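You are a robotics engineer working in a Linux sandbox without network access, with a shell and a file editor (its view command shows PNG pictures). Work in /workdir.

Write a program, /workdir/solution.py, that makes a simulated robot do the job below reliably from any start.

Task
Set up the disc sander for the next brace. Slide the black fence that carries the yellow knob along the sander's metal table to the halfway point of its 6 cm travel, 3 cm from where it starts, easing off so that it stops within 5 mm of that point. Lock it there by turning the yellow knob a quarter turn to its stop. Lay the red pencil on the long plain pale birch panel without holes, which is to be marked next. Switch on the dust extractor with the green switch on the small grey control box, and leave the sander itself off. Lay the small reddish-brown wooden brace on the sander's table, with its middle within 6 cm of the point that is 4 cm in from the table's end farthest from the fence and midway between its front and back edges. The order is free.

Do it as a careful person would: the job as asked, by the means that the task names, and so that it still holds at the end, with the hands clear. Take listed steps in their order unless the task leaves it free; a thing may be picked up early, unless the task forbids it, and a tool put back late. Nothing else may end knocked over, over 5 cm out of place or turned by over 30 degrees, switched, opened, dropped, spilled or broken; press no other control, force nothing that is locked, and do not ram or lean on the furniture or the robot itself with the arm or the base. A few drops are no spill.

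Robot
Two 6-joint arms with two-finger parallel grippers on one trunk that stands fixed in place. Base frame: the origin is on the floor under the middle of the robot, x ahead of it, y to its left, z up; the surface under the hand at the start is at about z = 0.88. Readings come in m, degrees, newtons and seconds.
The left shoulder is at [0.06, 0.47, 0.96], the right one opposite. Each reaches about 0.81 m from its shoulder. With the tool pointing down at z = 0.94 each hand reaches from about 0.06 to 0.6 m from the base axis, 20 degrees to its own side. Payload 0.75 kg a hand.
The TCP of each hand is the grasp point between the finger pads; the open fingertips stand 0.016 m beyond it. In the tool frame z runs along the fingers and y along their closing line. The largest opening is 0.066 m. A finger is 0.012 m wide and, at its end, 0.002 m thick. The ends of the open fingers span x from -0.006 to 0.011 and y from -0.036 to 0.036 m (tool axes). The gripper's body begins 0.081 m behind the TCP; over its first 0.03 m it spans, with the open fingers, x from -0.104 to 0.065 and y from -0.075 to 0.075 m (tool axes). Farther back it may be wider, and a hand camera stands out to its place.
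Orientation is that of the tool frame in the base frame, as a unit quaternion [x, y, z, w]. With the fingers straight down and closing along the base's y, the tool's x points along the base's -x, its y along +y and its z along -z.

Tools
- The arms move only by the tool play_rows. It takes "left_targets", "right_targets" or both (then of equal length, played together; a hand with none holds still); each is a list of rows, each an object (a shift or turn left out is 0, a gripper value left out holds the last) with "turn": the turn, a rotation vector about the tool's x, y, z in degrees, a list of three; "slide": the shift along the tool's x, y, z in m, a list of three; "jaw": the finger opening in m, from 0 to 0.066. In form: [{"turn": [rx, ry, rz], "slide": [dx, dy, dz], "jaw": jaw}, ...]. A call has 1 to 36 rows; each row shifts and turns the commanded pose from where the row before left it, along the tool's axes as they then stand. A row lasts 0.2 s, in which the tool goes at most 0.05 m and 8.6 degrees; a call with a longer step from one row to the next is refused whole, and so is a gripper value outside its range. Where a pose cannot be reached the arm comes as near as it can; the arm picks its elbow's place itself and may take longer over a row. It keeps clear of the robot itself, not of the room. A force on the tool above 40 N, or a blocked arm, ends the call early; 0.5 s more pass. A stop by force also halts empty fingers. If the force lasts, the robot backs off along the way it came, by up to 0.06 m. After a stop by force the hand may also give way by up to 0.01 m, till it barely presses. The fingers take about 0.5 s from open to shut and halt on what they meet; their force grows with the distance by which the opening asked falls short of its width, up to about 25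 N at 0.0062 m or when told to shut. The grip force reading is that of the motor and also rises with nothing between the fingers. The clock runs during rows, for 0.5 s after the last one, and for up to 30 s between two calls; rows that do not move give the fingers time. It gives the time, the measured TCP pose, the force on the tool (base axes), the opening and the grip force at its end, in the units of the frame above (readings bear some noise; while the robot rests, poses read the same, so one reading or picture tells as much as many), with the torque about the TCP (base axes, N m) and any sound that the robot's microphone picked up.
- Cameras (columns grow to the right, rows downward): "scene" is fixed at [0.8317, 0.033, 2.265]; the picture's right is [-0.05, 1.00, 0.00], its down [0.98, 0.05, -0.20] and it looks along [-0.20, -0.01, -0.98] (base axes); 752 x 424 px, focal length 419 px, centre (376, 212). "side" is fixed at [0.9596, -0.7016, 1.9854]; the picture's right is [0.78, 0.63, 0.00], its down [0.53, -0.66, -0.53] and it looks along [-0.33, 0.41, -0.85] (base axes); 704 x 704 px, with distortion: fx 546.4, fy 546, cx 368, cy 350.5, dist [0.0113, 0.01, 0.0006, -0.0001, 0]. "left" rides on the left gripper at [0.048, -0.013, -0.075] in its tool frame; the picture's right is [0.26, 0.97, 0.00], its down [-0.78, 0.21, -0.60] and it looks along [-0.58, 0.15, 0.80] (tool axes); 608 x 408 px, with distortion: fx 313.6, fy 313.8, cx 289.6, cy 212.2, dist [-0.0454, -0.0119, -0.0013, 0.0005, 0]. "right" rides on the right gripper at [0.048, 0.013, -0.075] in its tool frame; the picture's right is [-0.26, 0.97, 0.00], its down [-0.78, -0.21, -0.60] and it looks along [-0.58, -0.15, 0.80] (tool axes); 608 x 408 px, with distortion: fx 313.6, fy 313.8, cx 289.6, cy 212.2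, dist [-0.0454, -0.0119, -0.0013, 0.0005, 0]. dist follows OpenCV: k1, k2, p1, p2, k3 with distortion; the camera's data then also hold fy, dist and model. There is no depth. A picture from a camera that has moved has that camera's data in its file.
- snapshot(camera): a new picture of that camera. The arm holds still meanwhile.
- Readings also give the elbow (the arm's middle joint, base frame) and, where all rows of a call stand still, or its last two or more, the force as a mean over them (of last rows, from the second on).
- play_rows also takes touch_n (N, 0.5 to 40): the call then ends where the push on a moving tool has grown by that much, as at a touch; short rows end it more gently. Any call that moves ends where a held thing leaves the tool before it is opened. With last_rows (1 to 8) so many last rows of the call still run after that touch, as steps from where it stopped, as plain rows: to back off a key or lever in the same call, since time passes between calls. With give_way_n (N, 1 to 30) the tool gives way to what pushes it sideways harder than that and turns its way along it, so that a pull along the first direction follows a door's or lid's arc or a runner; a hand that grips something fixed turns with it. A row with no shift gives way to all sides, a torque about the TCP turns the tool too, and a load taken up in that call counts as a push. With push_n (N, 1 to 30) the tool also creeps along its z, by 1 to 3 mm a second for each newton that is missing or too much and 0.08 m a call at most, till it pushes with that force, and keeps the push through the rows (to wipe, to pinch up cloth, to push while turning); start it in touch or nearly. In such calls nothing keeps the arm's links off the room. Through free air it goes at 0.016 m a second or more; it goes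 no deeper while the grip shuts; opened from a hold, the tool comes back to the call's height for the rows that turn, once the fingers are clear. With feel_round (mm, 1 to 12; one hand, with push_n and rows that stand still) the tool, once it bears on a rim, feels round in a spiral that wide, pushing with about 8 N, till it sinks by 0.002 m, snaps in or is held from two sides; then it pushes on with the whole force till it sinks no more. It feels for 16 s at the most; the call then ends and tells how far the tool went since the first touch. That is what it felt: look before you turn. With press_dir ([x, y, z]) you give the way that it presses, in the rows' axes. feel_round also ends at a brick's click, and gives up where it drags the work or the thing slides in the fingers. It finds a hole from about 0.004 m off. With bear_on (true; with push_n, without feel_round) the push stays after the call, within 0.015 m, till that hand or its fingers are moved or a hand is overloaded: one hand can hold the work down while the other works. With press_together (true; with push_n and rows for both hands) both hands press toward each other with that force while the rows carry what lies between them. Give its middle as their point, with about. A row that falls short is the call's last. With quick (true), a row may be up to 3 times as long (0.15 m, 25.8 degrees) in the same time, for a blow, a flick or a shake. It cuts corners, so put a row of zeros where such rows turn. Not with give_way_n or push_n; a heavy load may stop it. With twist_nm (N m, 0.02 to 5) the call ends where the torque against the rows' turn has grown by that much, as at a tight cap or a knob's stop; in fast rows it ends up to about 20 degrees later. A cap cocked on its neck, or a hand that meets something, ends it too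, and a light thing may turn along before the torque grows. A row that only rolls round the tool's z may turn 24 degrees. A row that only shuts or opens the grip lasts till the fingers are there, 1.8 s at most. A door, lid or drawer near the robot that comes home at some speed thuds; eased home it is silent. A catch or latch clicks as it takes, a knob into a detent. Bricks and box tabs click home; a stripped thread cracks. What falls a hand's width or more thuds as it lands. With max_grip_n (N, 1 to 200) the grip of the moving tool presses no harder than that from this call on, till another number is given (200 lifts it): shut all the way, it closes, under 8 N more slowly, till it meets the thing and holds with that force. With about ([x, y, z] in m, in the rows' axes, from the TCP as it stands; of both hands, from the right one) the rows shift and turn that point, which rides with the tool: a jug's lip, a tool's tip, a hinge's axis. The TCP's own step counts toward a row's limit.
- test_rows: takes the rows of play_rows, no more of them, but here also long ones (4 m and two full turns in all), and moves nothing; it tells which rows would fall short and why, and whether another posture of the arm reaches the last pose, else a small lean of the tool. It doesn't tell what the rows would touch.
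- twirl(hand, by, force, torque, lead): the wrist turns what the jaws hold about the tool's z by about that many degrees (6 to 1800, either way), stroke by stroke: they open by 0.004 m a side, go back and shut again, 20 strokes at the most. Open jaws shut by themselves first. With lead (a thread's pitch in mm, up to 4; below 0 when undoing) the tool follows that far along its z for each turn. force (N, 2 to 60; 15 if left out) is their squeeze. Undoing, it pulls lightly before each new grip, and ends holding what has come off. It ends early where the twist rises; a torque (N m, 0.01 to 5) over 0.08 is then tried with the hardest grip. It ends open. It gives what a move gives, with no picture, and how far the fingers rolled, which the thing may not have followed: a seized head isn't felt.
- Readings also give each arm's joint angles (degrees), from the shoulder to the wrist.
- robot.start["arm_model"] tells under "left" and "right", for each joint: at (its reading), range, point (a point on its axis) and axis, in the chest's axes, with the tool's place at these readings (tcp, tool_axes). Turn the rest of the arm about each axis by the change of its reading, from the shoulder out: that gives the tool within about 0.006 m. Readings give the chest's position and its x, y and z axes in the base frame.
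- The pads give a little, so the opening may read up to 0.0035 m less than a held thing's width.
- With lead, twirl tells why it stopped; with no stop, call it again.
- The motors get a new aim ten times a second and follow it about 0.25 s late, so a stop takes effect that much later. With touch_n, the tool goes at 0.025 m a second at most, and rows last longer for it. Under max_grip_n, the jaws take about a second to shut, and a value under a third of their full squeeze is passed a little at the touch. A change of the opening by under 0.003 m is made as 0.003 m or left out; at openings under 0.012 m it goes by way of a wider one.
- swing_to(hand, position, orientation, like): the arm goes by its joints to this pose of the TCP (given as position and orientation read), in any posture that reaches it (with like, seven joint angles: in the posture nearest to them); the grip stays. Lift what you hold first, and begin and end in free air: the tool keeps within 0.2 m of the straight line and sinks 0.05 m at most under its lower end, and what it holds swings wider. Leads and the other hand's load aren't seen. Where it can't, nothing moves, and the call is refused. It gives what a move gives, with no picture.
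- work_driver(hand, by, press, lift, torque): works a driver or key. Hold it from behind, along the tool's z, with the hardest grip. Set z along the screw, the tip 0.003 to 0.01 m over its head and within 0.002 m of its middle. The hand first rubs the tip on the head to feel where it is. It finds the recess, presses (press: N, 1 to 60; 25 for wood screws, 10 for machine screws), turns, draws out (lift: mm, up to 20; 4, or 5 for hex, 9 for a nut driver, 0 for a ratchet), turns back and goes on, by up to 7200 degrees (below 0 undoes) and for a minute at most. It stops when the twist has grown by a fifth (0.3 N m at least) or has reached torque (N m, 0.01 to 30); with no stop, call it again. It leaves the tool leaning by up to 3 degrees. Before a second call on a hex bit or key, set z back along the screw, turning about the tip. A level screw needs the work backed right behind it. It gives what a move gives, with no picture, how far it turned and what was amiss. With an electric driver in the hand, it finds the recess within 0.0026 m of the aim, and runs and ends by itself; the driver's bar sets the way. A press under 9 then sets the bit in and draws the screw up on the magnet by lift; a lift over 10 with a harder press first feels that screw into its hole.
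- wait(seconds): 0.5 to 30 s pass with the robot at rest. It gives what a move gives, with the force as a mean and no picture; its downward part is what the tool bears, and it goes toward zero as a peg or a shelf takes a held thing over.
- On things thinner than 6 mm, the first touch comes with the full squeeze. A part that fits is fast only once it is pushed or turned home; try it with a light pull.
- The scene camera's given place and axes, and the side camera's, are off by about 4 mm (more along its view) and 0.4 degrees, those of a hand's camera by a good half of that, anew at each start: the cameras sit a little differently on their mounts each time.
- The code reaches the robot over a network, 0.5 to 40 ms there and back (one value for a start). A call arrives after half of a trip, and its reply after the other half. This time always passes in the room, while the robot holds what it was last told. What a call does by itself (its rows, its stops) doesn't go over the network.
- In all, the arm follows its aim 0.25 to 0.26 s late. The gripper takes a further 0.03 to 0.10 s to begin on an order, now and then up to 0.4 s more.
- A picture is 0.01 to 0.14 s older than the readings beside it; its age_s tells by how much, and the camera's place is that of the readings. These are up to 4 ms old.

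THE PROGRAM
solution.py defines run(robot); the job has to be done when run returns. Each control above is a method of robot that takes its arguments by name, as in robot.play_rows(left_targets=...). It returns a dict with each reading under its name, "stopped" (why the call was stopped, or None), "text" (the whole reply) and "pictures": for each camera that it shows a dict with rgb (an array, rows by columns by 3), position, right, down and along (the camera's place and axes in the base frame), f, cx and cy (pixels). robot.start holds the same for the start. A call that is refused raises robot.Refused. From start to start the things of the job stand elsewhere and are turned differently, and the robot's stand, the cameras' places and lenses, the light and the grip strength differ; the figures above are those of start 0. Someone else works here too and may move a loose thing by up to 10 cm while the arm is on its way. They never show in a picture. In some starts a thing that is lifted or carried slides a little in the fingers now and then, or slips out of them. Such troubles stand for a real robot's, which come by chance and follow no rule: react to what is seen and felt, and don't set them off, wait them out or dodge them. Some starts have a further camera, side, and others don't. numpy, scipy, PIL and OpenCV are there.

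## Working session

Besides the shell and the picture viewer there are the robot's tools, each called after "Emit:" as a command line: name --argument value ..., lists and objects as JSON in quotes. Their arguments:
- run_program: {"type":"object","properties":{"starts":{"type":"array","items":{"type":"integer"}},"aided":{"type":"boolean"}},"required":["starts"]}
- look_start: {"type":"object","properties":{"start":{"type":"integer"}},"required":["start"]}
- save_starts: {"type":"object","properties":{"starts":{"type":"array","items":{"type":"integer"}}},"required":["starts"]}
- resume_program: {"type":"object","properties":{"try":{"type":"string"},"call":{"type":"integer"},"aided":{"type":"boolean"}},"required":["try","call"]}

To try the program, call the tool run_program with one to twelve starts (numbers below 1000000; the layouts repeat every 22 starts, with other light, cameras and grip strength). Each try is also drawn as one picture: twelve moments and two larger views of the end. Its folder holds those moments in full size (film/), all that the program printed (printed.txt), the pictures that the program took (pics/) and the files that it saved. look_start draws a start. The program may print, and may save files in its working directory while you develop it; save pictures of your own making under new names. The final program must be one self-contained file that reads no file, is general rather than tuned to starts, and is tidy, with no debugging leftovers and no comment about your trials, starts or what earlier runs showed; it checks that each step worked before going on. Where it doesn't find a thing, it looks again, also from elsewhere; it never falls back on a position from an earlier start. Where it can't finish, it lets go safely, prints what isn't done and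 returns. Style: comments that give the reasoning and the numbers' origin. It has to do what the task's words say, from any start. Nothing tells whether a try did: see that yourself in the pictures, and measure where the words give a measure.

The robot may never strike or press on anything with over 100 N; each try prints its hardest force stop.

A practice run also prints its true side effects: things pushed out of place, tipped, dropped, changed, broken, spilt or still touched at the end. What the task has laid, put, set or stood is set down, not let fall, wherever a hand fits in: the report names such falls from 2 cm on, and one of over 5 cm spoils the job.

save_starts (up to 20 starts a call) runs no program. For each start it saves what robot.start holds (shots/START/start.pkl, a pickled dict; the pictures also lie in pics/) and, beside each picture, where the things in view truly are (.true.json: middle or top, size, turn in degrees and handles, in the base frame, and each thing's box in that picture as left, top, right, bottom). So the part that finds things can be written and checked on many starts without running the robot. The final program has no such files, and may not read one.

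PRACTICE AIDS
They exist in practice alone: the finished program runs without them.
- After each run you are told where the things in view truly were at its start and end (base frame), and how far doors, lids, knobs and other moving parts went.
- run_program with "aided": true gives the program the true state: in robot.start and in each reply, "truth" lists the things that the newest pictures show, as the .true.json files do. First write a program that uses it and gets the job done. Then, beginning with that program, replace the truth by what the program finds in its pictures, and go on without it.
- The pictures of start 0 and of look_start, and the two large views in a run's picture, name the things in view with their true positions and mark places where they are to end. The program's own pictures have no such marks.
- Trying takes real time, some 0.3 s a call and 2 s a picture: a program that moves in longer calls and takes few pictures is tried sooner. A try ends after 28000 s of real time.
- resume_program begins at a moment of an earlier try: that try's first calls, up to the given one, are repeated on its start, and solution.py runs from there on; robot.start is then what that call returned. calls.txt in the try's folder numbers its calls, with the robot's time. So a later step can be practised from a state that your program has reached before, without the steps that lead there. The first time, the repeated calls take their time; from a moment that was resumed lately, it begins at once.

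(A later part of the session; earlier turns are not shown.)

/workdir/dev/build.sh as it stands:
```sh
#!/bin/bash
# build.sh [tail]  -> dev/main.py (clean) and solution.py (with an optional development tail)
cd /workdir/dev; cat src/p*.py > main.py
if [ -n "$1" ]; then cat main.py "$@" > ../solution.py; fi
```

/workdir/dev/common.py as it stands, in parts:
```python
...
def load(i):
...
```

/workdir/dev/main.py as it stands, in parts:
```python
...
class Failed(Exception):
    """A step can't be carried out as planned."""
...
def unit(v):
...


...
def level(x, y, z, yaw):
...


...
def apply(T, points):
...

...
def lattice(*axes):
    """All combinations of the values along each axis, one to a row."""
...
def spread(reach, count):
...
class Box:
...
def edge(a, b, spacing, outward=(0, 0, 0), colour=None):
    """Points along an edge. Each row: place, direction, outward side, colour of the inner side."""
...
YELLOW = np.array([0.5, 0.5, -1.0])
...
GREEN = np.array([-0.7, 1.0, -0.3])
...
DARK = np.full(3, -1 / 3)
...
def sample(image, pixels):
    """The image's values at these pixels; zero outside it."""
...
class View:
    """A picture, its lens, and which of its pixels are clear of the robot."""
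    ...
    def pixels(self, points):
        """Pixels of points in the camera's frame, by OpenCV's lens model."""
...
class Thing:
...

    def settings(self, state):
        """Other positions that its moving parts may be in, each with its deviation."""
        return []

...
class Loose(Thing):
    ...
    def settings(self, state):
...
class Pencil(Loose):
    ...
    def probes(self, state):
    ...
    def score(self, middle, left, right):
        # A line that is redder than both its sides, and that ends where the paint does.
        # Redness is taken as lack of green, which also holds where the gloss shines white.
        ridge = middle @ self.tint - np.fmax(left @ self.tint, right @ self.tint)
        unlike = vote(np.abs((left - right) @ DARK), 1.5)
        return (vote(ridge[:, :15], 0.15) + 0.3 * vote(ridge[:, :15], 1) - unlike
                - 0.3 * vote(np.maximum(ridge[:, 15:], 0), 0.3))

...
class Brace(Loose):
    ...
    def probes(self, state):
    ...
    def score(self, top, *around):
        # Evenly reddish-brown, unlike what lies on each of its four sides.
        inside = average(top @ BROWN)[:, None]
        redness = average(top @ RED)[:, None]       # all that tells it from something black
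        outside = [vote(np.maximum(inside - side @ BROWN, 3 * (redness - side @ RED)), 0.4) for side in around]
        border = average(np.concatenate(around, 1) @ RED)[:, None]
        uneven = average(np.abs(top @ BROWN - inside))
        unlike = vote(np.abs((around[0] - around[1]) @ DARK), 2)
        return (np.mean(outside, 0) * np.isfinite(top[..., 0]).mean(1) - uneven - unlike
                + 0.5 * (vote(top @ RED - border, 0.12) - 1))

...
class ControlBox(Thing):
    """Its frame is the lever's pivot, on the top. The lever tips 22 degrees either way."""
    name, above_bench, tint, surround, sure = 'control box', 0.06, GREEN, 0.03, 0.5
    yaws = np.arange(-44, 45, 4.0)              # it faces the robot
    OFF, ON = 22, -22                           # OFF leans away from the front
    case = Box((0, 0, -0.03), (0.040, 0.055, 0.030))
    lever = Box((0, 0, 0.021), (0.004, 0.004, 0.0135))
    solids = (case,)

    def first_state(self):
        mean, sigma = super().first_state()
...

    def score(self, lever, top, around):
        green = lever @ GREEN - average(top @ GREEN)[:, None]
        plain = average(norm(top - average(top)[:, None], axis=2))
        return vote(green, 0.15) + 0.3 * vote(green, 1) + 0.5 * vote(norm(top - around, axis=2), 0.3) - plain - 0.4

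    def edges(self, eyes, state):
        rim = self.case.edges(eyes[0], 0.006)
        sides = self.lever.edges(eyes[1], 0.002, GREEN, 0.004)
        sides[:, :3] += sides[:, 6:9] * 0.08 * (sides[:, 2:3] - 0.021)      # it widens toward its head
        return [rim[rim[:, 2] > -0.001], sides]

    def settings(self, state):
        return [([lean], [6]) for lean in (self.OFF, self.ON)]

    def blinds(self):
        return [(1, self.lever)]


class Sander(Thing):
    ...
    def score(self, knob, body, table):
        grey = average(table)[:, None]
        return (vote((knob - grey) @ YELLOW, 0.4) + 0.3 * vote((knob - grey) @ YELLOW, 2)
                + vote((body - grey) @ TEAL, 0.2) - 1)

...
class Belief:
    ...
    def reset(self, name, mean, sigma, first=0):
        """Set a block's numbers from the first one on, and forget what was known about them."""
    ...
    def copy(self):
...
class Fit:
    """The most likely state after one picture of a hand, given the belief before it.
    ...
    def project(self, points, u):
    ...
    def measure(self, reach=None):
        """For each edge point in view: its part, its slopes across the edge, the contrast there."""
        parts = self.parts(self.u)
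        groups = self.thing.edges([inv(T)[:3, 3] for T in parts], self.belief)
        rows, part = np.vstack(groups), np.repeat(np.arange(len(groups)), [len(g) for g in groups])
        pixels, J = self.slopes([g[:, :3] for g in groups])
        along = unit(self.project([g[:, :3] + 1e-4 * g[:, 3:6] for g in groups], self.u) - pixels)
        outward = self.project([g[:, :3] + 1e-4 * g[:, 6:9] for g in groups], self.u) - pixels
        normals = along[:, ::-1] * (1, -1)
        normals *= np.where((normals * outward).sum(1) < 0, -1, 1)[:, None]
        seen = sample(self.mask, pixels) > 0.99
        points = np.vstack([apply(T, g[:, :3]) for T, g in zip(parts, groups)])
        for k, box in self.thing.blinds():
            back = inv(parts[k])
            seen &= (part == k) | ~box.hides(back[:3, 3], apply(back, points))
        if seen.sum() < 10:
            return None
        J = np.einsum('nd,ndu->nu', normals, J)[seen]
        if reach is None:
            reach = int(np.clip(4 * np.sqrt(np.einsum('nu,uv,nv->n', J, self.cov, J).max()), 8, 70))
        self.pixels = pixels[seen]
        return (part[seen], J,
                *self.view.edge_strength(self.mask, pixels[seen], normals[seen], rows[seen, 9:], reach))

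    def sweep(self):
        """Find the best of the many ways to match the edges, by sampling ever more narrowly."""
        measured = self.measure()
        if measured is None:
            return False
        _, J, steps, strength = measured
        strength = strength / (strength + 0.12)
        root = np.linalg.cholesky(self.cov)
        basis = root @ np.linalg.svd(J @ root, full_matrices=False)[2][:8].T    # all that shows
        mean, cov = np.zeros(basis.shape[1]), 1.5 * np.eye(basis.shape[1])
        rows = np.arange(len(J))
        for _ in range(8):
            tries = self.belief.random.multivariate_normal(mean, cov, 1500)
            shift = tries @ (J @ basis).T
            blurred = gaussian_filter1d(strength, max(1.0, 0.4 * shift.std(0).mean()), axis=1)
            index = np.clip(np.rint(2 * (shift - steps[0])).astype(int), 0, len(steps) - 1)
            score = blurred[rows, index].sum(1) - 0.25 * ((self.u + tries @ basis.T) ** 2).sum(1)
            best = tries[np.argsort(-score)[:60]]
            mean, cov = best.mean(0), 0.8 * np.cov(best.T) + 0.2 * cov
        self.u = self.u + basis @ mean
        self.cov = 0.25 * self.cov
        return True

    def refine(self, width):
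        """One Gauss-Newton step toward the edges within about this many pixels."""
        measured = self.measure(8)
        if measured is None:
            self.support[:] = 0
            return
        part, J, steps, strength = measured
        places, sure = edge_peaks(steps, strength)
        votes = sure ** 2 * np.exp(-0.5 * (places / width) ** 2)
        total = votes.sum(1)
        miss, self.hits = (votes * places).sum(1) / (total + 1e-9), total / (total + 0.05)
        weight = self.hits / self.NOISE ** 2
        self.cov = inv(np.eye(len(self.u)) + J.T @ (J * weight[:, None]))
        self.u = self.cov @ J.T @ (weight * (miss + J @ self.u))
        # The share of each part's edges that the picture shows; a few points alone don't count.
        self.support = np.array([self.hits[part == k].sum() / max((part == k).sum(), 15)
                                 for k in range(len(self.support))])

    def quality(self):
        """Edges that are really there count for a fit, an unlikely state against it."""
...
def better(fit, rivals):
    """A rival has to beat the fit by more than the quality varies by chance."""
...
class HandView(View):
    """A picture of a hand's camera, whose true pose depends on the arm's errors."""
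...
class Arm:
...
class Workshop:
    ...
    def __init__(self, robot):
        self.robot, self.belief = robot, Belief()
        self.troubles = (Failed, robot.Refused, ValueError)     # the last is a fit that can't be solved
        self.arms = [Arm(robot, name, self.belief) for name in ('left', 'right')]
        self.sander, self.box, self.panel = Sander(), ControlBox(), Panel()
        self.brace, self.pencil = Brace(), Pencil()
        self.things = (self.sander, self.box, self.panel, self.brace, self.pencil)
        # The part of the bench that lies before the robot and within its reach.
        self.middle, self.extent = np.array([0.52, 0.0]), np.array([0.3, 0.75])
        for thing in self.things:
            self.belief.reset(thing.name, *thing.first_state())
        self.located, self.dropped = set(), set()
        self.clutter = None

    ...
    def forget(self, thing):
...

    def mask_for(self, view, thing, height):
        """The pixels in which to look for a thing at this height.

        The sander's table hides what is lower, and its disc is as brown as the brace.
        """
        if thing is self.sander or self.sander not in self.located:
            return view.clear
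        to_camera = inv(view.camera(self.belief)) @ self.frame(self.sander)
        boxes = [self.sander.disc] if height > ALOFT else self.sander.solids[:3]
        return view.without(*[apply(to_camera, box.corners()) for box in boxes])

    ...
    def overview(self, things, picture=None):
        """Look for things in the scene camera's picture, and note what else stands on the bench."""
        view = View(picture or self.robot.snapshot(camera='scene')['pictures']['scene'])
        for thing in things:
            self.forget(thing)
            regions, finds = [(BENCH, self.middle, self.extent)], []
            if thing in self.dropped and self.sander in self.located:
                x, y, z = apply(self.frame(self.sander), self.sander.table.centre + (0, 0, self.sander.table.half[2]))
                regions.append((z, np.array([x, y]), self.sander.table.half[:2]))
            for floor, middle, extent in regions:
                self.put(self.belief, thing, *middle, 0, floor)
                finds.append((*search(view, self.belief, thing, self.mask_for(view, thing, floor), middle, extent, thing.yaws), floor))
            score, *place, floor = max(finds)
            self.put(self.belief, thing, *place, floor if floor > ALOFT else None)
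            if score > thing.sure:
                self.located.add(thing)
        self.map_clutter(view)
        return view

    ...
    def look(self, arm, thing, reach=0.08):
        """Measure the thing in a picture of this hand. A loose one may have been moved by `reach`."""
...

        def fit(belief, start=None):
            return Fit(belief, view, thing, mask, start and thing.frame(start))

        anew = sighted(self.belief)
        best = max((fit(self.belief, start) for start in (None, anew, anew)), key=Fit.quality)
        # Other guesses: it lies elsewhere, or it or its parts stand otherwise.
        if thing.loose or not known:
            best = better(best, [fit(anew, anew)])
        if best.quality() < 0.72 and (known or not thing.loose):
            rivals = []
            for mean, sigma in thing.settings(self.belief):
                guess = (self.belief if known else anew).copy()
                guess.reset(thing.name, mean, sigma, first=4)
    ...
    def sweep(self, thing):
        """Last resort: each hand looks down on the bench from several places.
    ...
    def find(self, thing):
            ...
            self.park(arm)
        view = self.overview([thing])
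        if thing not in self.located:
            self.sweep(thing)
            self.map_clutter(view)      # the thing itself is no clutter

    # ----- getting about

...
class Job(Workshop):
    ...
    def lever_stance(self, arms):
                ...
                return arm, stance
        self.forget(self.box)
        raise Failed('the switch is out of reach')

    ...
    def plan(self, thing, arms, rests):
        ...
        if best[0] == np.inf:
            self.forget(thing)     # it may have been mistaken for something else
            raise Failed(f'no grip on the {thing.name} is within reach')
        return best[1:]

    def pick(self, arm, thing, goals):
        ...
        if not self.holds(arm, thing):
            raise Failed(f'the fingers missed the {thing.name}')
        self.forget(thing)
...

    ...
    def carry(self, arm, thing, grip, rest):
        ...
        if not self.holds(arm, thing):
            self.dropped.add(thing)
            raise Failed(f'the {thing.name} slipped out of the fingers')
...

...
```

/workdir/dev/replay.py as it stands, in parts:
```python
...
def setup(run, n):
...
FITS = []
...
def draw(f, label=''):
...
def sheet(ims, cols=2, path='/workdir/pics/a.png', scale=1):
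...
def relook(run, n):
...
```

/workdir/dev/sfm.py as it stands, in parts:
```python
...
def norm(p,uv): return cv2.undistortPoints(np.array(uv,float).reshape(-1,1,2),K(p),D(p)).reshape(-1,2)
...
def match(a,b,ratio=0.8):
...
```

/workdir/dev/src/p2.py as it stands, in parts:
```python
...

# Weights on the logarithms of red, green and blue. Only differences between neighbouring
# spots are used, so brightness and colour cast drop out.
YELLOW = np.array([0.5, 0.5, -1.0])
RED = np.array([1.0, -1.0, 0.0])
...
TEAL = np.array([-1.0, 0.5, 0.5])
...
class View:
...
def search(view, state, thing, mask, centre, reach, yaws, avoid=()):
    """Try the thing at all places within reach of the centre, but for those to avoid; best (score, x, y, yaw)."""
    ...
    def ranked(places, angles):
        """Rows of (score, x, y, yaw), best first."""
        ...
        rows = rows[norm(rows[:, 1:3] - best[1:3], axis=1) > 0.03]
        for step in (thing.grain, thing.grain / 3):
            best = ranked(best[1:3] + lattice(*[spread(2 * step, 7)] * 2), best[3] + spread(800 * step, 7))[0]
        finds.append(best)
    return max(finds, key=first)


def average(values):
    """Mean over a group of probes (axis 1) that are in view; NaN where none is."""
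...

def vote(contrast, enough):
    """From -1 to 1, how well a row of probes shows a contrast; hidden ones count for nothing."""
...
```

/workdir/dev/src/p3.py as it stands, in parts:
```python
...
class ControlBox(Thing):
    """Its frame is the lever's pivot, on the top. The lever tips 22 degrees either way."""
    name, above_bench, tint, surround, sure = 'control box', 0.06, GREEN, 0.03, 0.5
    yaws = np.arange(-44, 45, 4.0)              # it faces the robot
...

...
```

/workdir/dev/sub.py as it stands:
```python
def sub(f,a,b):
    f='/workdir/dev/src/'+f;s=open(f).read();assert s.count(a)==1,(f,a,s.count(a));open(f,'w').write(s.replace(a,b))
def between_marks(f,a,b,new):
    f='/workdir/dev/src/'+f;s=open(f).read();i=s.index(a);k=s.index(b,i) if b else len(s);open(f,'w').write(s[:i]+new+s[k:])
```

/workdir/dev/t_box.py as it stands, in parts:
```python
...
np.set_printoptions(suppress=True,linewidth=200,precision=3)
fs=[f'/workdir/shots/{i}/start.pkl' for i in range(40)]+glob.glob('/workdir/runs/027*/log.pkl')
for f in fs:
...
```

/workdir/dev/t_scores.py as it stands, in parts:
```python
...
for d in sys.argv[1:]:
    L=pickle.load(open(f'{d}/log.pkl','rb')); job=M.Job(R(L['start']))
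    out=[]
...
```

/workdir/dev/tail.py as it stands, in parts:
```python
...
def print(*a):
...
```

View /workdir/pics/a.png

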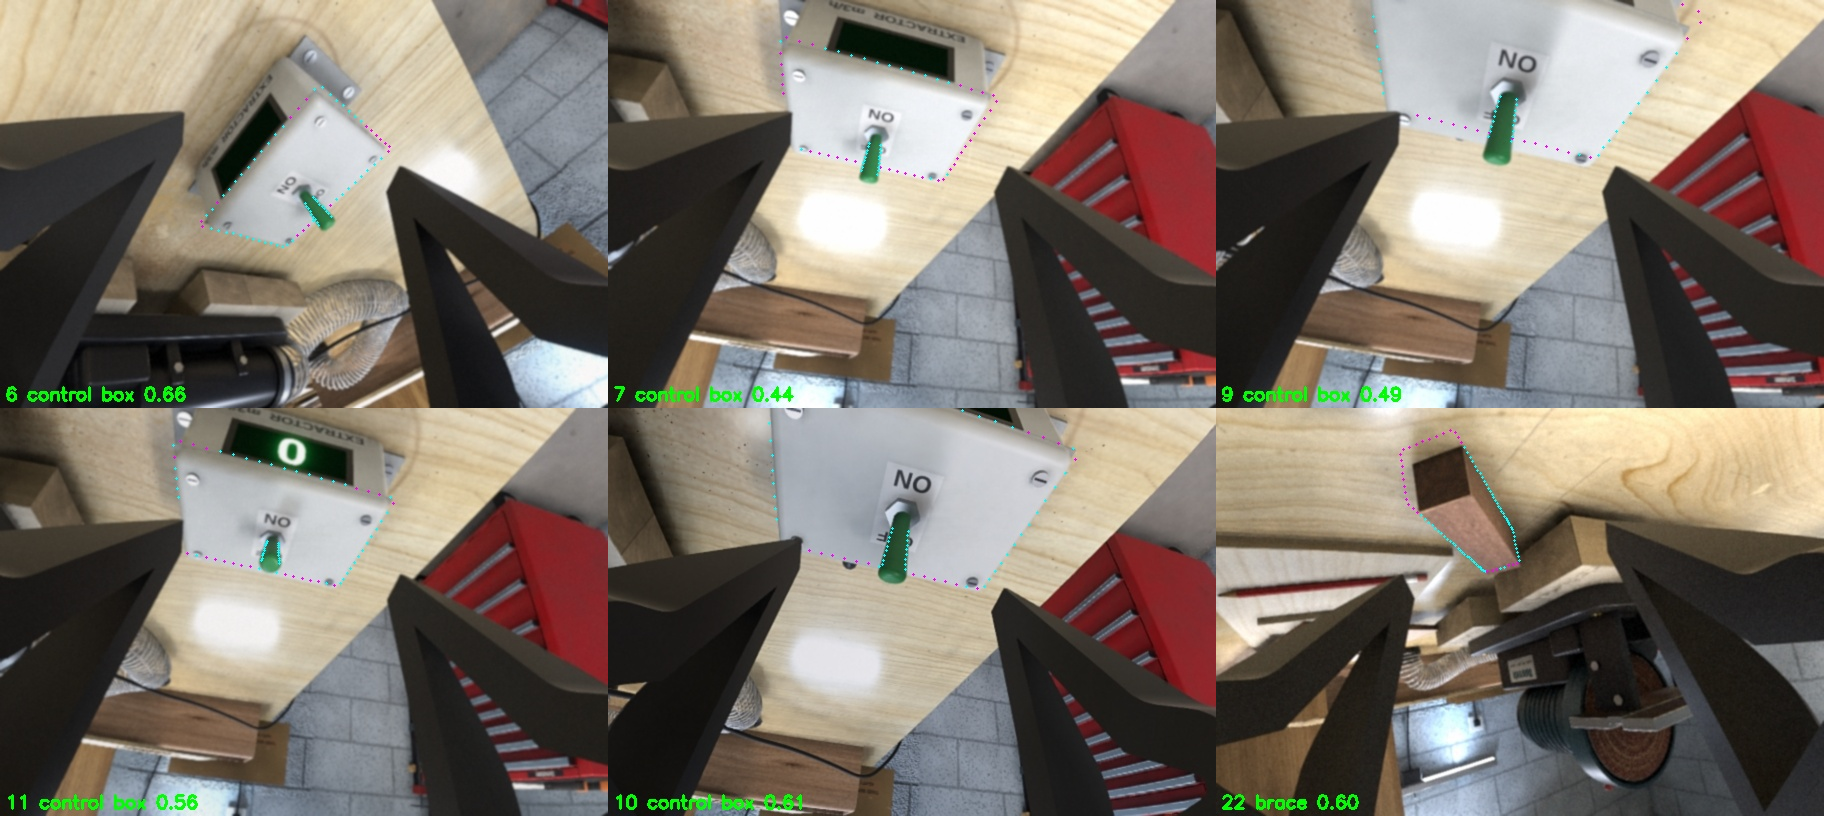

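```bash
cd /workdir/dev; cat replay.py; cat > t_boxedges.py <<'E'
import sys,pickle,glob,types,re
from multiprocessing import Pool
from main import *
np.set_printoptions(suppress=True,linewidth=200,precision=2)
def mk(col,rad,half,toponly):
    case=Box((0,0,-.03),half)
    def edges(self,eyes,state):
        rim=case.edges(eyes[0],.006,col,rad)
        sides = self.lever.edges(eyes[1], 0.002, GREEN, 0.004)
        sides[:, :3] += sides[:, 6:9] * 0.08 * (sides[:, 2:3] - 0.021)
        return [rim[rim[:,2]>-toponly],sides]
    return edges
H=(.04,.055,.03)
V={'old':ControlBox.edges,'y-top':mk(-2*YELLOW,.003,H,.004),'y-all':mk(-2*YELLOW,.003,H,1),'y-mid':mk(-2*YELLOW,.003,H,.04),'yd-mid':mk(-2*YELLOW-.3*DARK,.003,H,.04),'y-mid0':mk(-2*YELLOW,.0,H,.04)}
def one(d):
    L=pickle.load(open(f'{d}/log.pkl','rb')); job=Job(types.SimpleNamespace(start=L['start'],Refused=KeyError)); out=[]
    for e in L['log']:
        if e['thing']!='control box': continue
        b=job.belief; b.mean,b.cov,b.slots=e['mean'].copy(),e['cov'].copy(),e['slots']
        arm=[a for a in job.arms if a.name==e['arm']][0]; v=HandView(e['pic'],arm,e['gap']); row=[]
        for k,f in V.items():
            ControlBox.edges=f; ft=max((Fit(b,v,job.box,v.clear) for _ in range(2)),key=Fit.quality); row.append((ft.quality(),ft.support[0],norm(ft.u)))
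        out.append(row)
    return out
with Pool(2) as p: A=np.array(sum(p.map(one,sorted(glob.glob('/workdir/runs/027*'))),[]))
for k,n in enumerate(V): print(n,'q',np.percentile(A[:,k,0],(0,10,50)),'sup',np.percentile(A[:,k,1],(0,10,50)),'u',np.percentile(A[:,k,2],(50,90)))
E
export OMP_NUM_THREADS=1; python t_boxedges.py
```

```text
"""Offline replay of logged looks: from replay import *; job, arm, thing, view, e = setup('009', 14)"""
import glob, pickle, sys, importlib
sys.path.insert(0, '/workdir/dev')
import main as M
from main import *
np.set_printoptions(suppress=True, linewidth=200, precision=2)
class Fake:
    class Refused(Exception): pass
    def __init__(self, start): self.start = start
_cache = {}
def load_run(run):
    if run not in _cache:
        d = sorted(glob.glob(f"/workdir/runs/{run}*"))[0]
        L = pickle.load(open(d + '/log.pkl', 'rb')); job = Job(Fake(L['start']))
        job.overview(job.things, L['start']['pictures']['scene'])
        _cache[run] = (L, job)
    return _cache[run]
def setup(run, n):
    L, job = load_run(run); e = next(x for x in L['log'] if x['n'] == n)
    b = job.belief
    for name, i in e['slots'].items():      # slots may have grown since the log was made
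        k = b.slots[name][:len(i)]; b.mean[k] = e['mean'][i]
    old = np.concatenate(list(e['slots'].values())); new = np.concatenate([b.slots[n_][:len(i)] for n_, i in e['slots'].items()])
    b.cov[new] = 0; b.cov[:, new] = 0; b.cov[np.ix_(new, new)] = e['cov'][np.ix_(old, old)]
    job.located = {t for t in job.things if t.name in e['located']}
    arm = next(a for a in job.arms if a.name == e['arm']); thing = next(t for t in job.things if t.name == e['thing'])
    return job, arm, thing, HandView(e['pic'], arm, e['gap']), e
FITS = []
_i = Fit.__init__
def _init(self, *a, **k):
    _i(self, *a, **k); FITS.append(self)
Fit.__init__ = _init
def draw(f, label=''):
    im = f.view.rgb.astype(np.uint8).copy(); im[f.mask < .5] = im[f.mask < .5] * .6
    if hasattr(f, 'hits') and len(f.hits) == len(f.pixels):
        for p, h in zip(f.pixels, f.hits): cv2.circle(im, tuple(map(int, np.round(p))), 1, (0, 255, 255) if h > .5 else (255, 0, 255), -1)
    cv2.putText(im, f"{label} {f.quality():.2f}", (5, 400), 0, .6, (0, 255, 0), 2)
    return im
def sheet(ims, cols=2, path='/workdir/pics/a.png', scale=1):
    ims = list(ims) + [np.zeros_like(ims[0])] * (-len(ims) % cols)
    im = np.vstack([np.hstack(ims[i:i + cols]) for i in range(0, len(ims), cols)])
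    cv2.imwrite(path, cv2.resize(im, None, fx=scale, fy=scale, interpolation=cv2.INTER_AREA)[..., ::-1])
def relook(run, n):
    job, arm, thing, view, e = setup(run, n); FITS.clear()
    arm.snapshot = lambda: view; ok = job.look(arm, thing, e['reach']); v = job.belief[thing.name]
    print(run, n, thing.name, ok, np.array([f.quality() for f in FITS]), (v[:3] * 1e3).round(1), v[3:].round(3))
    return draw(max(FITS, key=Fit.quality), f'{run} #{n}')
if __name__ == '__main__':
    sheet([relook(*((a.split(':')[0], int(a.split(':')[1])))) for a in sys.argv[1:]])
old q [0.44 0.62 0.74] sup [0.34 0.58 0.71] u [1.35 2.64]
y-top q [0.69 0.74 0.81] sup [0.7  0.74 0.85] u [1.44 2.89]
y-all q [0.51 0.64 0.7 ] sup [0.54 0.61 0.66] u [1.56 3.84]
y-mid q [0.58 0.65 0.72] sup [0.56 0.59 0.76] u [1.48 2.95]
yd-mid q [0.55 0.66 0.73] sup [0.46 0.61 0.74] u [1.33 2.7 ]
y-mid0 q [0.52 0.65 0.73] sup [0.43 0.6  0.73] u [1.21 2.84]
```

```bash
cd /workdir/dev; python - <<'E'
s=open('t_boxedges.py').read()
a=s.index("V={");b=s.index("def one")
s=s[:a]+'''def mk2(col,inset,z):
    def edges(self,eyes,state):
        corners=np.c_[np.array([(1,1),(-1,1),(-1,-1),(1,-1),(1,1)])*(.04-inset,.055-inset),np.full(5,z)]
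        rim=np.vstack([edge(a,b,.006,(a+b)*(1,1,0),col) for a,b in zip(corners,corners[1:])])
        sides = self.lever.edges(eyes[1], 0.002, GREEN, 0.004)
        sides[:, :3] += sides[:, 6:9] * 0.08 * (sides[:, 2:3] - 0.021)
        return [rim,sides]
    return edges
V={'y-top':mk(-2*YELLOW,.003,H,.004),'y-top2':mk(-2*YELLOW-.2*DARK,.003,H,.004),'y-top3':mk(-3*YELLOW,.003,H,.004),'4a':mk2(-2*YELLOW,.0008,-.001),'4b':mk2(-3*YELLOW-.3*DARK,.0008,-.001),'4c':mk2(-3*YELLOW-.3*DARK,0,0),'4d':mk2(-3*YELLOW-.3*DARK,.0015,-.001)}
'''+s[b:]
open('t_boxedges.py','w').write(s)
E
export OMP_NUM_THREADS=1; python t_boxedges.py; python - <<'E'
from replay import *
for n in (21,22):
    job,arm,th,v,e=setup('027_start120',n); x,y,z,yaw,sl=job.belief['brace']; m=job.mask_for(v,th,z)
    print(n,job.belief['brace']*(1e3,1e3,1e3,1,1))
    job.belief.reset('brace',[0],[.1],4)
    print(search(v,job.belief,th,m,np.array([x,y]),.14,th.yaws+yaw)*(1,1e3,1e3,1))
    print(search(v,job.belief,th,m,np.array([.447,-.306]),.004,np.array([44.]))*(1,1e3,1e3,1))
ims=[]
for n in (20,21,22,23):
    ims.append(relook('027_start120',n)); ims.append(draw(FITS[3]))
sheet(ims,4,scale=.75)
E
```

```text
y-top q [0.69 0.74 0.81] sup [0.7  0.74 0.85] u [1.44 2.89]
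y-top2 q [0.56 0.74 0.81] sup [0.46 0.74 0.87] u [1.36 2.68]
y-top3 q [0.73 0.77 0.82] sup [0.73 0.79 0.88] u [1.45 2.96]
4a q [0.55 0.64 0.71] sup [0.51 0.61 0.67] u [2.07 3.06]
4b q [0.64 0.74 0.78] sup [0.64 0.74 0.8 ] u [1.91 3.19]
4c q [0.63 0.72 0.8 ] sup [0.64 0.72 0.8 ] u [1.28 3.13]
4d q [0.63 0.72 0.77] sup [0.62 0.73 0.79] u [2.38 3.36]
21 [ 438.64 -395.11  895.02   43.7     0.  ]
[   0.28  465.31 -298.66   61.7 ]
[   0.25  449.67 -319.78   45.07]
22 [ 449.09 -312.7   895.62   39.52  -19.92]
[   0.59  432.65 -314.48   37.17]
[   0.57  435.   -317.11   40.8 ]
027_start120 20 brace True [0.85 0.85 0.85 0.85] [ 438.6 -395.1  895. ] [43.7   0.01]
027_start120 21 brace True [ 0.07 -0.14 -0.22  0.38  0.39  0.45  0.64  0.47  0.55] [ 449.2 -312.7  895.5] [ 39.4  -19.96]
027_start120 22 brace True [0.5  0.5  0.5  0.53 0.62 0.37 0.57 0.39 0.65] [ 385.9 -349.   898.5] [17.33 26.13]
027_start120 23 brace True [0.75 0.69 0.68 0.82] [ 447.6 -306.1  895.1] [44.05 -0.02]
```

View /workdir/pics/a.png

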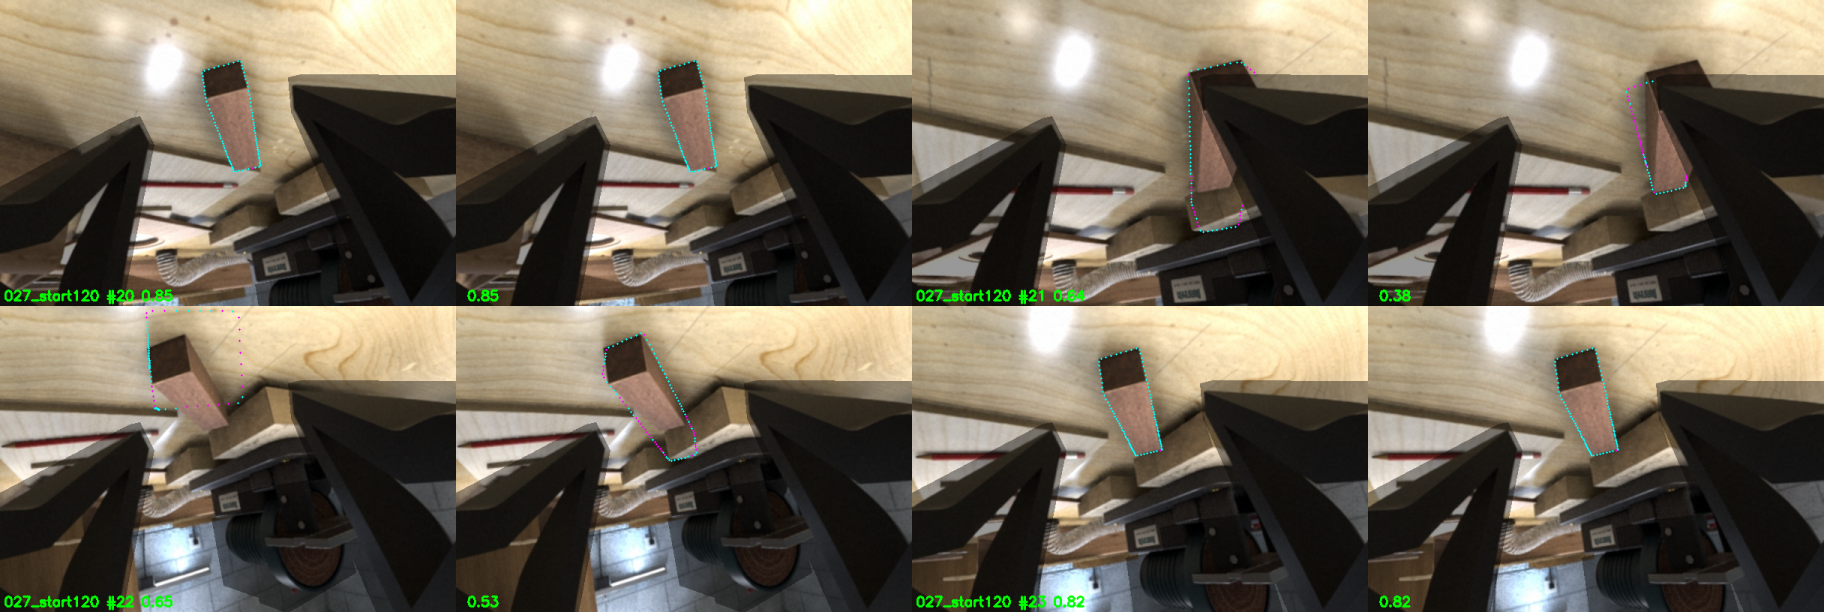

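```bash
cd /workdir/dev; cp main.py old_main.py; python - <<'E'
from sub import *
# support weighted by length in the picture
sub('p4.py','''        """For each edge point in view: its part, its slopes across the edge, the contrast there."""''','''        """For each edge point in view: its part, its scale along the edge, its slopes and the contrast across it."""''')
sub('p4.py','''        along = unit(self.project([g[:, :3] + 1e-4 * g[:, 3:6] for g in groups], self.u) - pixels)
''','''        along = self.project([g[:, :3] + 1e-4 * g[:, 3:6] for g in groups], self.u) - pixels
''')
sub('p4.py','''        normals = along[:, ::-1] * (1, -1)
''','''        normals = unit(along)[:, ::-1] * (1, -1)
''')
sub('p4.py','''        return (part[seen], J,
''','''        return (part[seen], norm(along[seen], axis=1), J,
''')
sub('p4.py','''        _, J, steps, strength = measured
''','''        *_, J, steps, strength = measured
''')
sub('p4.py','''        part, J, steps, strength = measured
''','''        part, scale, J, steps, strength = measured
''')
sub('p4.py','''        # The share of each part's edges that the picture shows; a few points alone don't count.
        self.support = np.array([self.hits[part == k].sum() / max((part == k).sum(), 15)
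                                 for k in range(len(self.support))])
''','''        # The share of each part's edges that the picture shows. A few points alone don't count,
        # and neither do the many of an edge that is seen end on.
        self.support[:] = 0
        for k in np.unique(part):
            own = part == k
            self.support[k] = np.average(self.hits[own], weights=scale[own]) * min(own.sum() / 15, 1)
''')
# box
between_marks('p3.py','''    def score(self, lever, top, around):''','''    def settings(self, state):
        return [([lean], [6])''','''    def score(self, lever, top, around):
        # The lever is greener than it is red and than it is blue, unlike the knob and the teal sander.
        # Medians, because the sander may hide a corner of the top.
        grey = median(top)[:, None]
        green = np.minimum((lever - grey) @ -RED, (lever - grey) @ (0, 1, -1))
        uneven = median(norm(top - grey, axis=2))
        border = vote(norm(top - around, axis=2), 0.3)
        return vote(green, 0.12) + 0.3 * vote(green, 0.8) + 0.5 * border - uneven - tinge(grey[:, 0]) - 0.4

    def edges(self, eyes, state):
        # The top's rounded rim is about as bright as the bench, but much less yellow.
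        rim = self.case.edges(eyes[0], 0.006, -3 * YELLOW, 0.003)
        sides = self.lever.edges(eyes[1], 0.002, GREEN, 0.004)
        sides[:, :3] += sides[:, 6:9] * 0.08 * (sides[:, 2:3] - 0.021)      # it widens toward its head
        return [rim[rim[:, 2] > -0.004], sides]

''')
sub('p3.py','''                + vote((body - grey) @ TEAL, 0.2) - 1)''','''                + vote((body - grey) @ TEAL, 0.2) - tinge(grey[:, 0]) - 1)''')
sub('p2.py','''def vote(contrast, enough):''','''def median(values):
    """Like average, but a few odd probes don't sway it."""
    middle = np.isfinite(values).sum(1, keepdims=True) // 2
    return np.take_along_axis(np.sort(values, 1), middle, 1)[:, 0]      # NaN sorts last


def tinge(colours):
    """How far from grey these colours are, beyond the 0.25 that a camera's colour cast can explain."""
    return np.maximum(np.hypot(colours @ RED, colours @ YELLOW) - 0.25, 0)


def vote(contrast, enough):''')
sub('p2.py','''# Weights on the logarithms of red, green and blue. Only differences between neighbouring
# spots are used, so brightness and colour cast drop out.''','''# Weights on the logarithms of red, green and blue. In differences between neighbouring
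# spots, brightness and colour cast drop out.''')
# pencil and brace: both sides must be alike
sub('p3.py','''        unlike = vote(np.abs((left - right) @ DARK), 1.5)
        return (vote(ridge[:, :15], 0.15)''','''        unlike = vote(np.abs((left - right) @ DARK), 1.5) + np.abs(vote((left - right) @ YELLOW, 0.6))
        return (vote(ridge[:, :15], 0.15)''')
sub('p3.py','''        unlike = vote(np.abs((around[0] - around[1]) @ DARK), 2)
''','''        sides = around[0] - around[1]
        unlike = vote(np.abs(sides @ DARK), 2) + np.abs(vote(sides @ YELLOW, 2))
''')
sub('p6.py','''        The sander's table hides what is lower, and its disc is as brown as the brace.
        """
        if thing is self.sander or self.sander not in self.located:''','''        The sander's table is as pale as the panel, its disc as brown as the brace, its switch as red as the pencil.
        """
        if thing in (self.sander, self.box) or self.sander not in self.located:''')
sub('p6.py','''            best = better(best, [fit(anew, anew)])
        if best.quality() < 0.72 and (known or not thing.loose):''','''            best = better(best, [fit(anew, anew), fit(anew)])
        if best.quality() < 0.72 and (not thing.loose or known and thing in self.upset):''')
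sub('p6.py','''        self.located, self.dropped = set(), set()
''','''        self.located = set()
        self.upset = set()      # things that fell or were knocked: they may lie askew, or on the sander's table
        self.missed = {}        # where the hands last looked for a thing in vain
''')
sub('p6.py','''            if thing in self.dropped and''','''            if thing in self.upset and''')
sub('p7.py','''            self.dropped.add(thing)''','''            self.upset.add(thing)''')
sub('p6.py','''    def mask_for(self, view''','''    def doubt(self, thing, why):
        """The thing isn't where it was thought to be, or was mistaken for something else. Gives the error to raise."""
        self.missed[thing] = self.belief[thing.name][:2]
        self.forget(thing)
        return Failed(why)

    def mask_for(self, view''')
sub('p6.py','''            self.forget(thing)
            raise Failed(f'the {thing.name} does not show where it should be')''','''            raise self.doubt(thing, f'the {thing.name} does not show where it should be')''')
sub('p6.py','''        view = self.overview([thing])
        if thing not in self.located:
            self.sweep(thing)''','''        view = self.overview([thing])
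        # Where the scene camera points once more to a place that the hands found empty, it is deceived.
        if norm(self.belief[thing.name][:2] - self.missed.pop(thing, np.inf)) < 0.04 and thing is not self.sander:
            self.forget(thing)
        if thing not in self.located:
            self.sweep(thing)''')
sub('p7.py','''        self.forget(self.box)
        raise Failed('the switch is out of reach')''','''        raise self.doubt(self.box, 'the switch is out of reach')''')
sub('p7.py','''                self.forget(self.box)
                raise Failed('the control box does not show clearly')''','''                raise self.doubt(self.box, 'the control box does not show clearly')''')
sub('p7.py','''            self.forget(thing)     # it may have been mistaken for something else
            raise Failed(f'no grip on the {thing.name} is within reach')''','''            raise self.doubt(thing, f'no grip on the {thing.name} is within reach')''')
sub('p7.py','''            raise Failed(f'the fingers missed the {thing.name}')''','''            self.upset.add(thing)
            raise self.doubt(thing, f'the fingers missed the {thing.name}')''')
E
./build.sh; cat > t_looks.py <<'E'
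import sys,pickle,glob,types,re,importlib,numpy as np
from multiprocessing import Pool
np.set_printoptions(suppress=True,linewidth=200,precision=2)
import main as M
def one(d):
    L=pickle.load(open(f'{d}/log.pkl','rb')); job=M.Job(types.SimpleNamespace(start=L['start'],Refused=KeyError)); out=[]
    txt={int(l.split()[0][1:]):l for l in open(f'{d}/log.txt') if l[0]=='#' and l[1].isdigit()}
    fits=[]; _u=M.Fit.__init__
    def init(s,*a,**k): _u(s,*a,**k); fits.append(s)
    M.Fit.__init__=init
    for e in L['log']:
        b=job.belief; b.mean,b.cov,b.slots=e['mean'].copy(),e['cov'].copy(),e['slots']
        job.located={t for t in job.things if t.name in e['located']}
        th=[t for t in job.things if t.name==e['thing']][0]
        arm=[a for a in job.arms if a.name==e['arm']][0]; v=M.HandView(e['pic'],arm,e['gap']); arm.snapshot=lambda:v; fits.clear()
        ok=job.look(arm,th,e['reach']); m=re.match(r'#(\d+) . (...) (ok|NO) q \[(.*?)\].*? u \S+ \[(.*?)\]',txt[e['n']])
        oq=max(map(float,m[4].split())); op=np.array(list(map(float,m[5].split())))
        out.append((th.name,d[-12:]+':'+str(e['n']),ok,m[3]=='ok',round(max(f.quality() for f in fits),2),oq,round(np.linalg.norm(b[th.name][:3]*1e3-op),1)))
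    M.Fit.__init__=_u
    return out
with Pool(2) as p: R=sum(p.map(one,sorted(sum((glob.glob(f'/workdir/runs/{a}*') for a in sys.argv[1:]),[]))),[])
for n in sorted({r[0] for r in R}):
    A=[r for r in R if r[0]==n]; g=[r for r in A if r[2] and r[3]]
    print(n,len(A),'new',np.percentile([r[4] for r in g],(0,10,50)),'old',np.percentile([r[5] for r in g],(0,10,50)),'shift',np.percentile([r[6] for r in g],(50,90,100)))
    for r in A:
        if r[2]!=r[3] or r[6]>5 or .55<r[4]<.68: print('   ',r[1:])
E
export OMP_NUM_THREADS=1 OPENBLAS_NUM_THREADS=1; time python t_looks.py 027 026
```

```text
brace 61 new [0.63 0.81 0.85] old [0.63 0.81 0.85] shift [ 0.1  0.1 18. ]
    ('027_start118:19', True, False, np.float64(0.8), 0.59, np.float64(77.6))
    ('027_start120:21', True, True, np.float64(0.63), 0.63, np.float64(18.0))
    ('027_start120:22', False, True, np.float64(0.57), 0.6, np.float64(7.6))
control box 52 new [0.72 0.77 0.82] old [0.61 0.67 0.74] shift [0.9  2.02 6.4 ]
    ('027_start116:6', True, True, np.float64(0.9), 0.66, np.float64(6.4))
    ('027_start116:7', True, False, np.float64(0.72), 0.44, np.float64(3.2))
    ('027_start116:9', True, False, np.float64(0.79), 0.49, np.float64(1.7))
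    ('027_start116:11', True, False, np.float64(0.77), 0.56, np.float64(0.5))
panel 15 new [0.78 0.86 0.88] old [0.77 0.86 0.88] shift [0.1 0.1 0.1]
pencil 54 new [0.78 0.84 0.89] old [0.77 0.83 0.88] shift [ 0.1  0.1 81.7]
    ('/026_start14:1', True, True, np.float64(0.89), 0.89, np.float64(81.7))
    ('s/026_start3:2', True, True, np.float64(0.89), 0.89, np.float64(32.3))
sander 79 new [0.7  0.74 0.79] old [0.69 0.74 0.8 ] shift [0.1 0.1 3.8]
real	2m23.130s
user	4m19.320s
sys	0m7.454s
```

```bash
cd /workdir/dev; export OMP_NUM_THREADS=1 OPENBLAS_NUM_THREADS=1; time python t_margin.py san,con,bra,pen
```

```text
sander (id score err yawerr true false fx fy dy dt)
 min [1.02 0.33 0.07 1.03 0.21] med [1.1  7.81 1.57 1.1  0.6 ] max [ 1.18 19.88  6.93  1.18  0.73] t 0.46
[[221.     1.09   6.6    3.13   1.09   0.72   0.6    0.13   0.  ]
 [248.     1.07  13.02   1.     1.07   0.69   0.6    0.08  -0.05]
 [267.     1.08   4.64   0.2    1.08   0.7    0.36  -0.15  -0.05]
 [217.     1.07   5.34   1.27   1.07   0.69   0.59   0.09  -0.05]
 [293.     1.1   10.54   1.     1.1    0.72   0.59   0.09  -0.05]]
control box (id score err yawerr true false fx fy dy dt)
 min [0.45 0.33 0.   0.46 0.33] med [1.12 7.55 5.47 1.12 0.68] max [ 1.23 21.92 44.8   1.24  0.87] t 0.53
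[[ 12.     0.45   7.92   8.53   0.46   0.44   0.55  -0.63   0.  ]
 [221.     1.05   7.33   3.73   1.05   0.83   0.55  -0.08   0.  ]
 [272.     1.08  13.92   4.     1.08   0.86   0.56   0.04   0.  ]
 [119.     1.05   8.07  17.33   1.09   0.87   0.56  -0.18  -0.15]
 [262.     1.1    7.2    2.67   1.11   0.87   0.68  -0.02   0.05]]
 bad [[23.0, 1.0, 3.4, 15.5], [29.0, 1.0, 7.2, 16.3], [119.0, 1.1, 8.1, 17.3], [163.0, 0.9, 6.2, 44.8], [282.0, 1.1, 10.9, 16.0]]
brace (id score err yawerr true false fx fy dy dt)
 min [0.54 0.7  0.   0.54 0.04] med [0.81 8.95 1.07 0.81 0.3 ] max [ 0.96 21.62  6.42  0.96  0.6 ] t 0.85
[[241.     0.54   6.62   1.36   0.54   0.47   0.22  -0.05   0.05]
 [ 10.     0.73   3.1    0.93   0.73   0.56   0.22  -0.06  -0.05]
 [215.     0.59   8.7    0.58   0.59   0.36   0.32  -0.32  -0.05]
 [291.     0.8   11.39   0.93   0.8    0.54   0.83   0.63  -0.05]
 [256.     0.78   2.35   0.8    0.78   0.51   0.23   0.04   0.  ]]
pencil (id score err yawerr true false fx fy dy dt)
 min [0.09 0.67 0.   0.02 0.03] med [ 0.83 10.53  0.53  0.83  0.09] max [  1.09 101.29   4.73   1.09   0.47] t 1.07
[[205.     0.33 101.29   4.73   0.02   0.33   0.22  -0.29  -0.05]
 [220.     0.11  13.04   0.07   0.11   0.08   0.74  -0.02   0.  ]
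 [  7.     0.09  15.22   0.2    0.09   0.05   0.61  -0.14  -0.05]
 [202.     0.23  29.51   2.     0.23   0.18   0.23  -0.51   0.  ]
 [269.     0.22  35.4    2.67   0.21   0.14   0.67  -0.16  -0.05]]
 bad [[201.0, 0.9, 29.0, 1.1], [202.0, 0.2, 29.5, 2.0], [205.0, 0.3, 101.3, 4.7], [269.0, 0.2, 35.4, 2.7]]
real	7m14.171s
user	13m26.626s
sys	0m19.615s
```

```bash
cd /workdir/dev; python - <<'E'
from sub import *
between_marks('p3.py','''    def score(self, lever, top, around):''','''    def edges(self, eyes, state):
        # The top's rounded''','''    def score(self, lever, top, around):
        # The lever is darker than the top, and greener than it is red or blue, unlike knob and sander.
        # The sander may hide a corner of the top, hence the median.
        grey = median(top)[:, None]
        green = ((lever - grey) @ np.array([-RED, (0, 1, -1), 0.5 * DARK]).T).min(2)
        outline = vote(norm(top - around, axis=2), 0.3) - vote(norm(top - grey, axis=2), 0.5)
        return vote(green, 0.12) + 0.3 * vote(green, 0.5) + 0.5 * outline - tinge(grey[:, 0]) - 0.4

''')
E
./build.sh; export OMP_NUM_THREADS=1 OPENBLAS_NUM_THREADS=1; time python t_margin.py con
```

```text
control box (id score err yawerr true false fx fy dy dt)
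 min [0.44 0.75 0.   0.44 0.3 ] med [1.16 7.96 2.4  1.16 0.58] max [  1.33 899.43  44.8    1.33   0.87] t 0.56
[[ 12.     0.44 899.43   3.2    0.44   0.44   0.55  -0.63   0.  ]
 [263.     0.9   15.07   1.33   0.9    0.69   0.29  -0.53   0.05]
 [205.     0.98  12.04  14.93   0.99   0.72   0.24  -0.53  -0.05]
 [269.     1.07   8.57   5.6    1.07   0.79   0.55  -0.14  -0.05]
 [163.     0.89   5.83  44.8    0.97   0.67   0.53   0.03  -0.15]]
 bad [[12.0, 0.4, 899.4, 3.2], [163.0, 0.9, 5.8, 44.8]]
real	1m25.632s
user	2m35.611s
sys	0m6.084s
```

```bash
cd /workdir/dev; cat > t_comp.py <<'E'
import sys,types
from main import *
from common import *
np.set_printoptions(suppress=True,linewidth=200,precision=2)
Arm.__init__=lambda self,*a:None
for i in (12,23,263,205,269,163,119,221,0,1):
    s,T=load(i);dy=T['fence lock']['centre'][1]-.049
    job=Job(types.SimpleNamespace(start=s,Refused=KeyError)); v=View(s['pictures']['scene']); th=job.box; a=(v,job.belief,th,v.clear)
    t=search(*a,np.array([.6,.27+dy]),.02,th.yaws); f=search(*a,job.middle,job.extent,th.yaws,[t[1:3]])
    for n,b in (('true',t),('false',f)):
        lev,top,ar=[sample(v.log,v.pixels(apply(inv(v.given_pose)@level(b[1],b[2],.94,b[3]),p))) for p in th.probes(job.belief)]
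        g=np.median(top,0); W=np.array([-RED,(0,1,-1),DARK]).T
        print(i,n,b,'rel',((lev-g)@W).mean(0),'top rgb',(np.exp(g)-10).round(),'lever',(np.exp(lev.mean(0))-10).round(),'uneven',norm(top-g,axis=1).mean().round(2))
E
python t_comp.py
```

```text
12 true [ 0.44  0.6   0.28 13.07] rel [0.08 0.05 0.39] top rgb [173. 180. 189.] lever [109. 124. 125.] uneven 0.12
12 false [ 0.44  0.55 -0.63 -3.2 ] rel [0.07 0.05 0.18] top rgb [83. 73. 67.] lever [66. 62. 53.] uneven 0.1
23 true [1.09 0.59 0.27 1.33] rel [0.14 0.13 0.52] top rgb [188. 183. 172.] lever [102. 116.  94.] uneven 0.05
23 false [  0.62   0.28  -0.52 -31.2 ] rel [ 0.07 -0.01  0.34] top rgb [61. 57. 58.] lever [38. 39. 40.] uneven 0.82
263 true [0.9  0.61 0.31 1.33] rel [0.19 0.1  0.55] top rgb [137. 151. 166.] lever [67. 93. 92.] uneven 0.08
263 false [ 0.69  0.29 -0.53 -4.  ] rel [ 0.14 -0.03  0.9 ] top rgb [78. 76. 85.] lever [22. 26. 31.] uneven 0.82
205 true [0.99 0.61 0.22 5.6 ] rel [0.12 0.11 0.44] top rgb [194. 189. 183.] lever [115. 127. 110.] uneven 0.06
205 false [ 0.72  0.24 -0.53 37.33] rel [0.04 0.13 0.46] top rgb [41. 36. 37.] lever [23. 21. 18.] uneven 0.62
269 true [1.07 0.6  0.21 5.6 ] rel [0.2  0.14 0.46] top rgb [173. 174. 172.] lever [ 96. 120. 101.] uneven 0.07
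269 false [ 0.79  0.55 -0.14 -1.87] rel [0.15 0.14 0.29] top rgb [26. 27. 34.] lever [16. 21. 21.] uneven 0.37
163 true [ 0.97  0.6   0.11 -5.6 ] rel [0.17 0.13 0.75] top rgb [195. 200. 195.] lever [81. 99. 84.] uneven 0.37
163 false [  0.67   0.53   0.03 -33.6 ] rel [0.02 0.   1.08] top rgb [129. 118.  96.] lever [36. 33. 26.] uneven 0.81
119 true [ 1.11  0.6   0.12 -7.47] rel [0.37 0.2  1.02] top rgb [138. 142. 147.] lever [35. 57. 46.] uneven 0.13
119 false [  0.68   0.5   -0.24 -28.  ] rel [0.11 0.08 0.39] top rgb [13. 12. 12.] lever [5. 6. 5.] uneven 0.82
221 true [1.09 0.59 0.27 3.2 ] rel [0.24 0.2  0.7 ] top rgb [141. 144. 137.] lever [58. 78. 59.] uneven 0.05
221 false [  0.57   0.54   0.05 -26.67] rel [0.12 0.09 0.61] top rgb [25. 28. 33.] lever [ 8. 12. 13.] uneven 0.46
0 true [ 1.15  0.6   0.26 -3.47] rel [0.24 0.19 0.49] top rgb [158. 156. 150.] lever [ 84. 107.  84.] uneven 0.07
0 false [ 0.76  0.56  0.03 13.6 ] rel [0.12 0.07 0.64] top rgb [32. 31. 34.] lever [11. 13. 13.] uneven 0.42
1 true [1.3  0.61 0.26 1.87] rel [0.56 0.4  0.86] top rgb [133. 131. 124.] lever [38. 72. 43.] uneven 0.04
1 false [ 0.62  0.49  0.05 24.53] rel [0.03 0.22 1.18] top rgb [96. 83. 78.] lever [25. 21. 14.] uneven 1.08
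```

```bash
cd /workdir/dev; python - <<'E'
from sub import *
sub('p3.py','''        return vote(green, 0.12) + 0.3 * vote(green, 0.5) + 0.5 * outline - tinge(grey[:, 0]) - 0.4
''','''        dim = np.maximum(grey[:, 0] @ DARK + np.log(110), 0)        # light grey is over 100 of 255
        return vote(green, 0.12) + 0.3 * vote(green, 0.5) + 0.5 * outline - tinge(grey[:, 0]) - dim - 0.4
''')
sub('p2.py','''        for step in (thing.grain, thing.grain / 3):
            best = ranked(best[1:3] + lattice(*[spread(2 * step, 7)] * 2), best[3] + spread(800 * step, 7))[0]
        finds.append(best)
''','''        best = ranked(best[1:3] + lattice(*[spread(2 * thing.grain, 7)] * 2), yaws)[0]
        for step in (thing.grain, thing.grain / 3):
            best = ranked(best[1:3] + lattice(*[spread(2 * step, 7)] * 2), best[3] + spread(800 * step, 7))[0]
        finds.append(best)
''')
sub('p3.py',"""'control box', 0.06, GREEN, 0.03, 0.5""","""'control box', 0.06, GREEN, 0.03, 0.4""")
E
./build.sh; export OMP_NUM_THREADS=1 OPENBLAS_NUM_THREADS=1; time python t_margin.py con
```

```text
control box (id score err yawerr true false fx fy dy dt)
 min [0.46 0.75 0.   0.46 0.11] med [1.16 7.64 2.27 1.16 0.49] max [ 1.33 18.15 19.73  1.33  0.73] t 0.62
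[[ 12.     0.46   6.94   3.73   0.46   0.36   0.25  -0.33   0.  ]
 [263.     0.9   15.07   1.33   0.9    0.58   0.28  -0.53   0.05]
 [163.     0.87   4.35  19.73   0.95   0.61   0.53   0.03  -0.15]
 [228.     1.06   9.22   0.27   1.06   0.62   0.26  -0.41   0.  ]
 [260.     1.     1.     1.07   0.95   0.51   0.26  -0.55   0.  ]]
 bad [[163.0, 0.9, 4.3, 19.7]]
real	1m36.400s
user	2m51.671s
sys	0m5.780s
```

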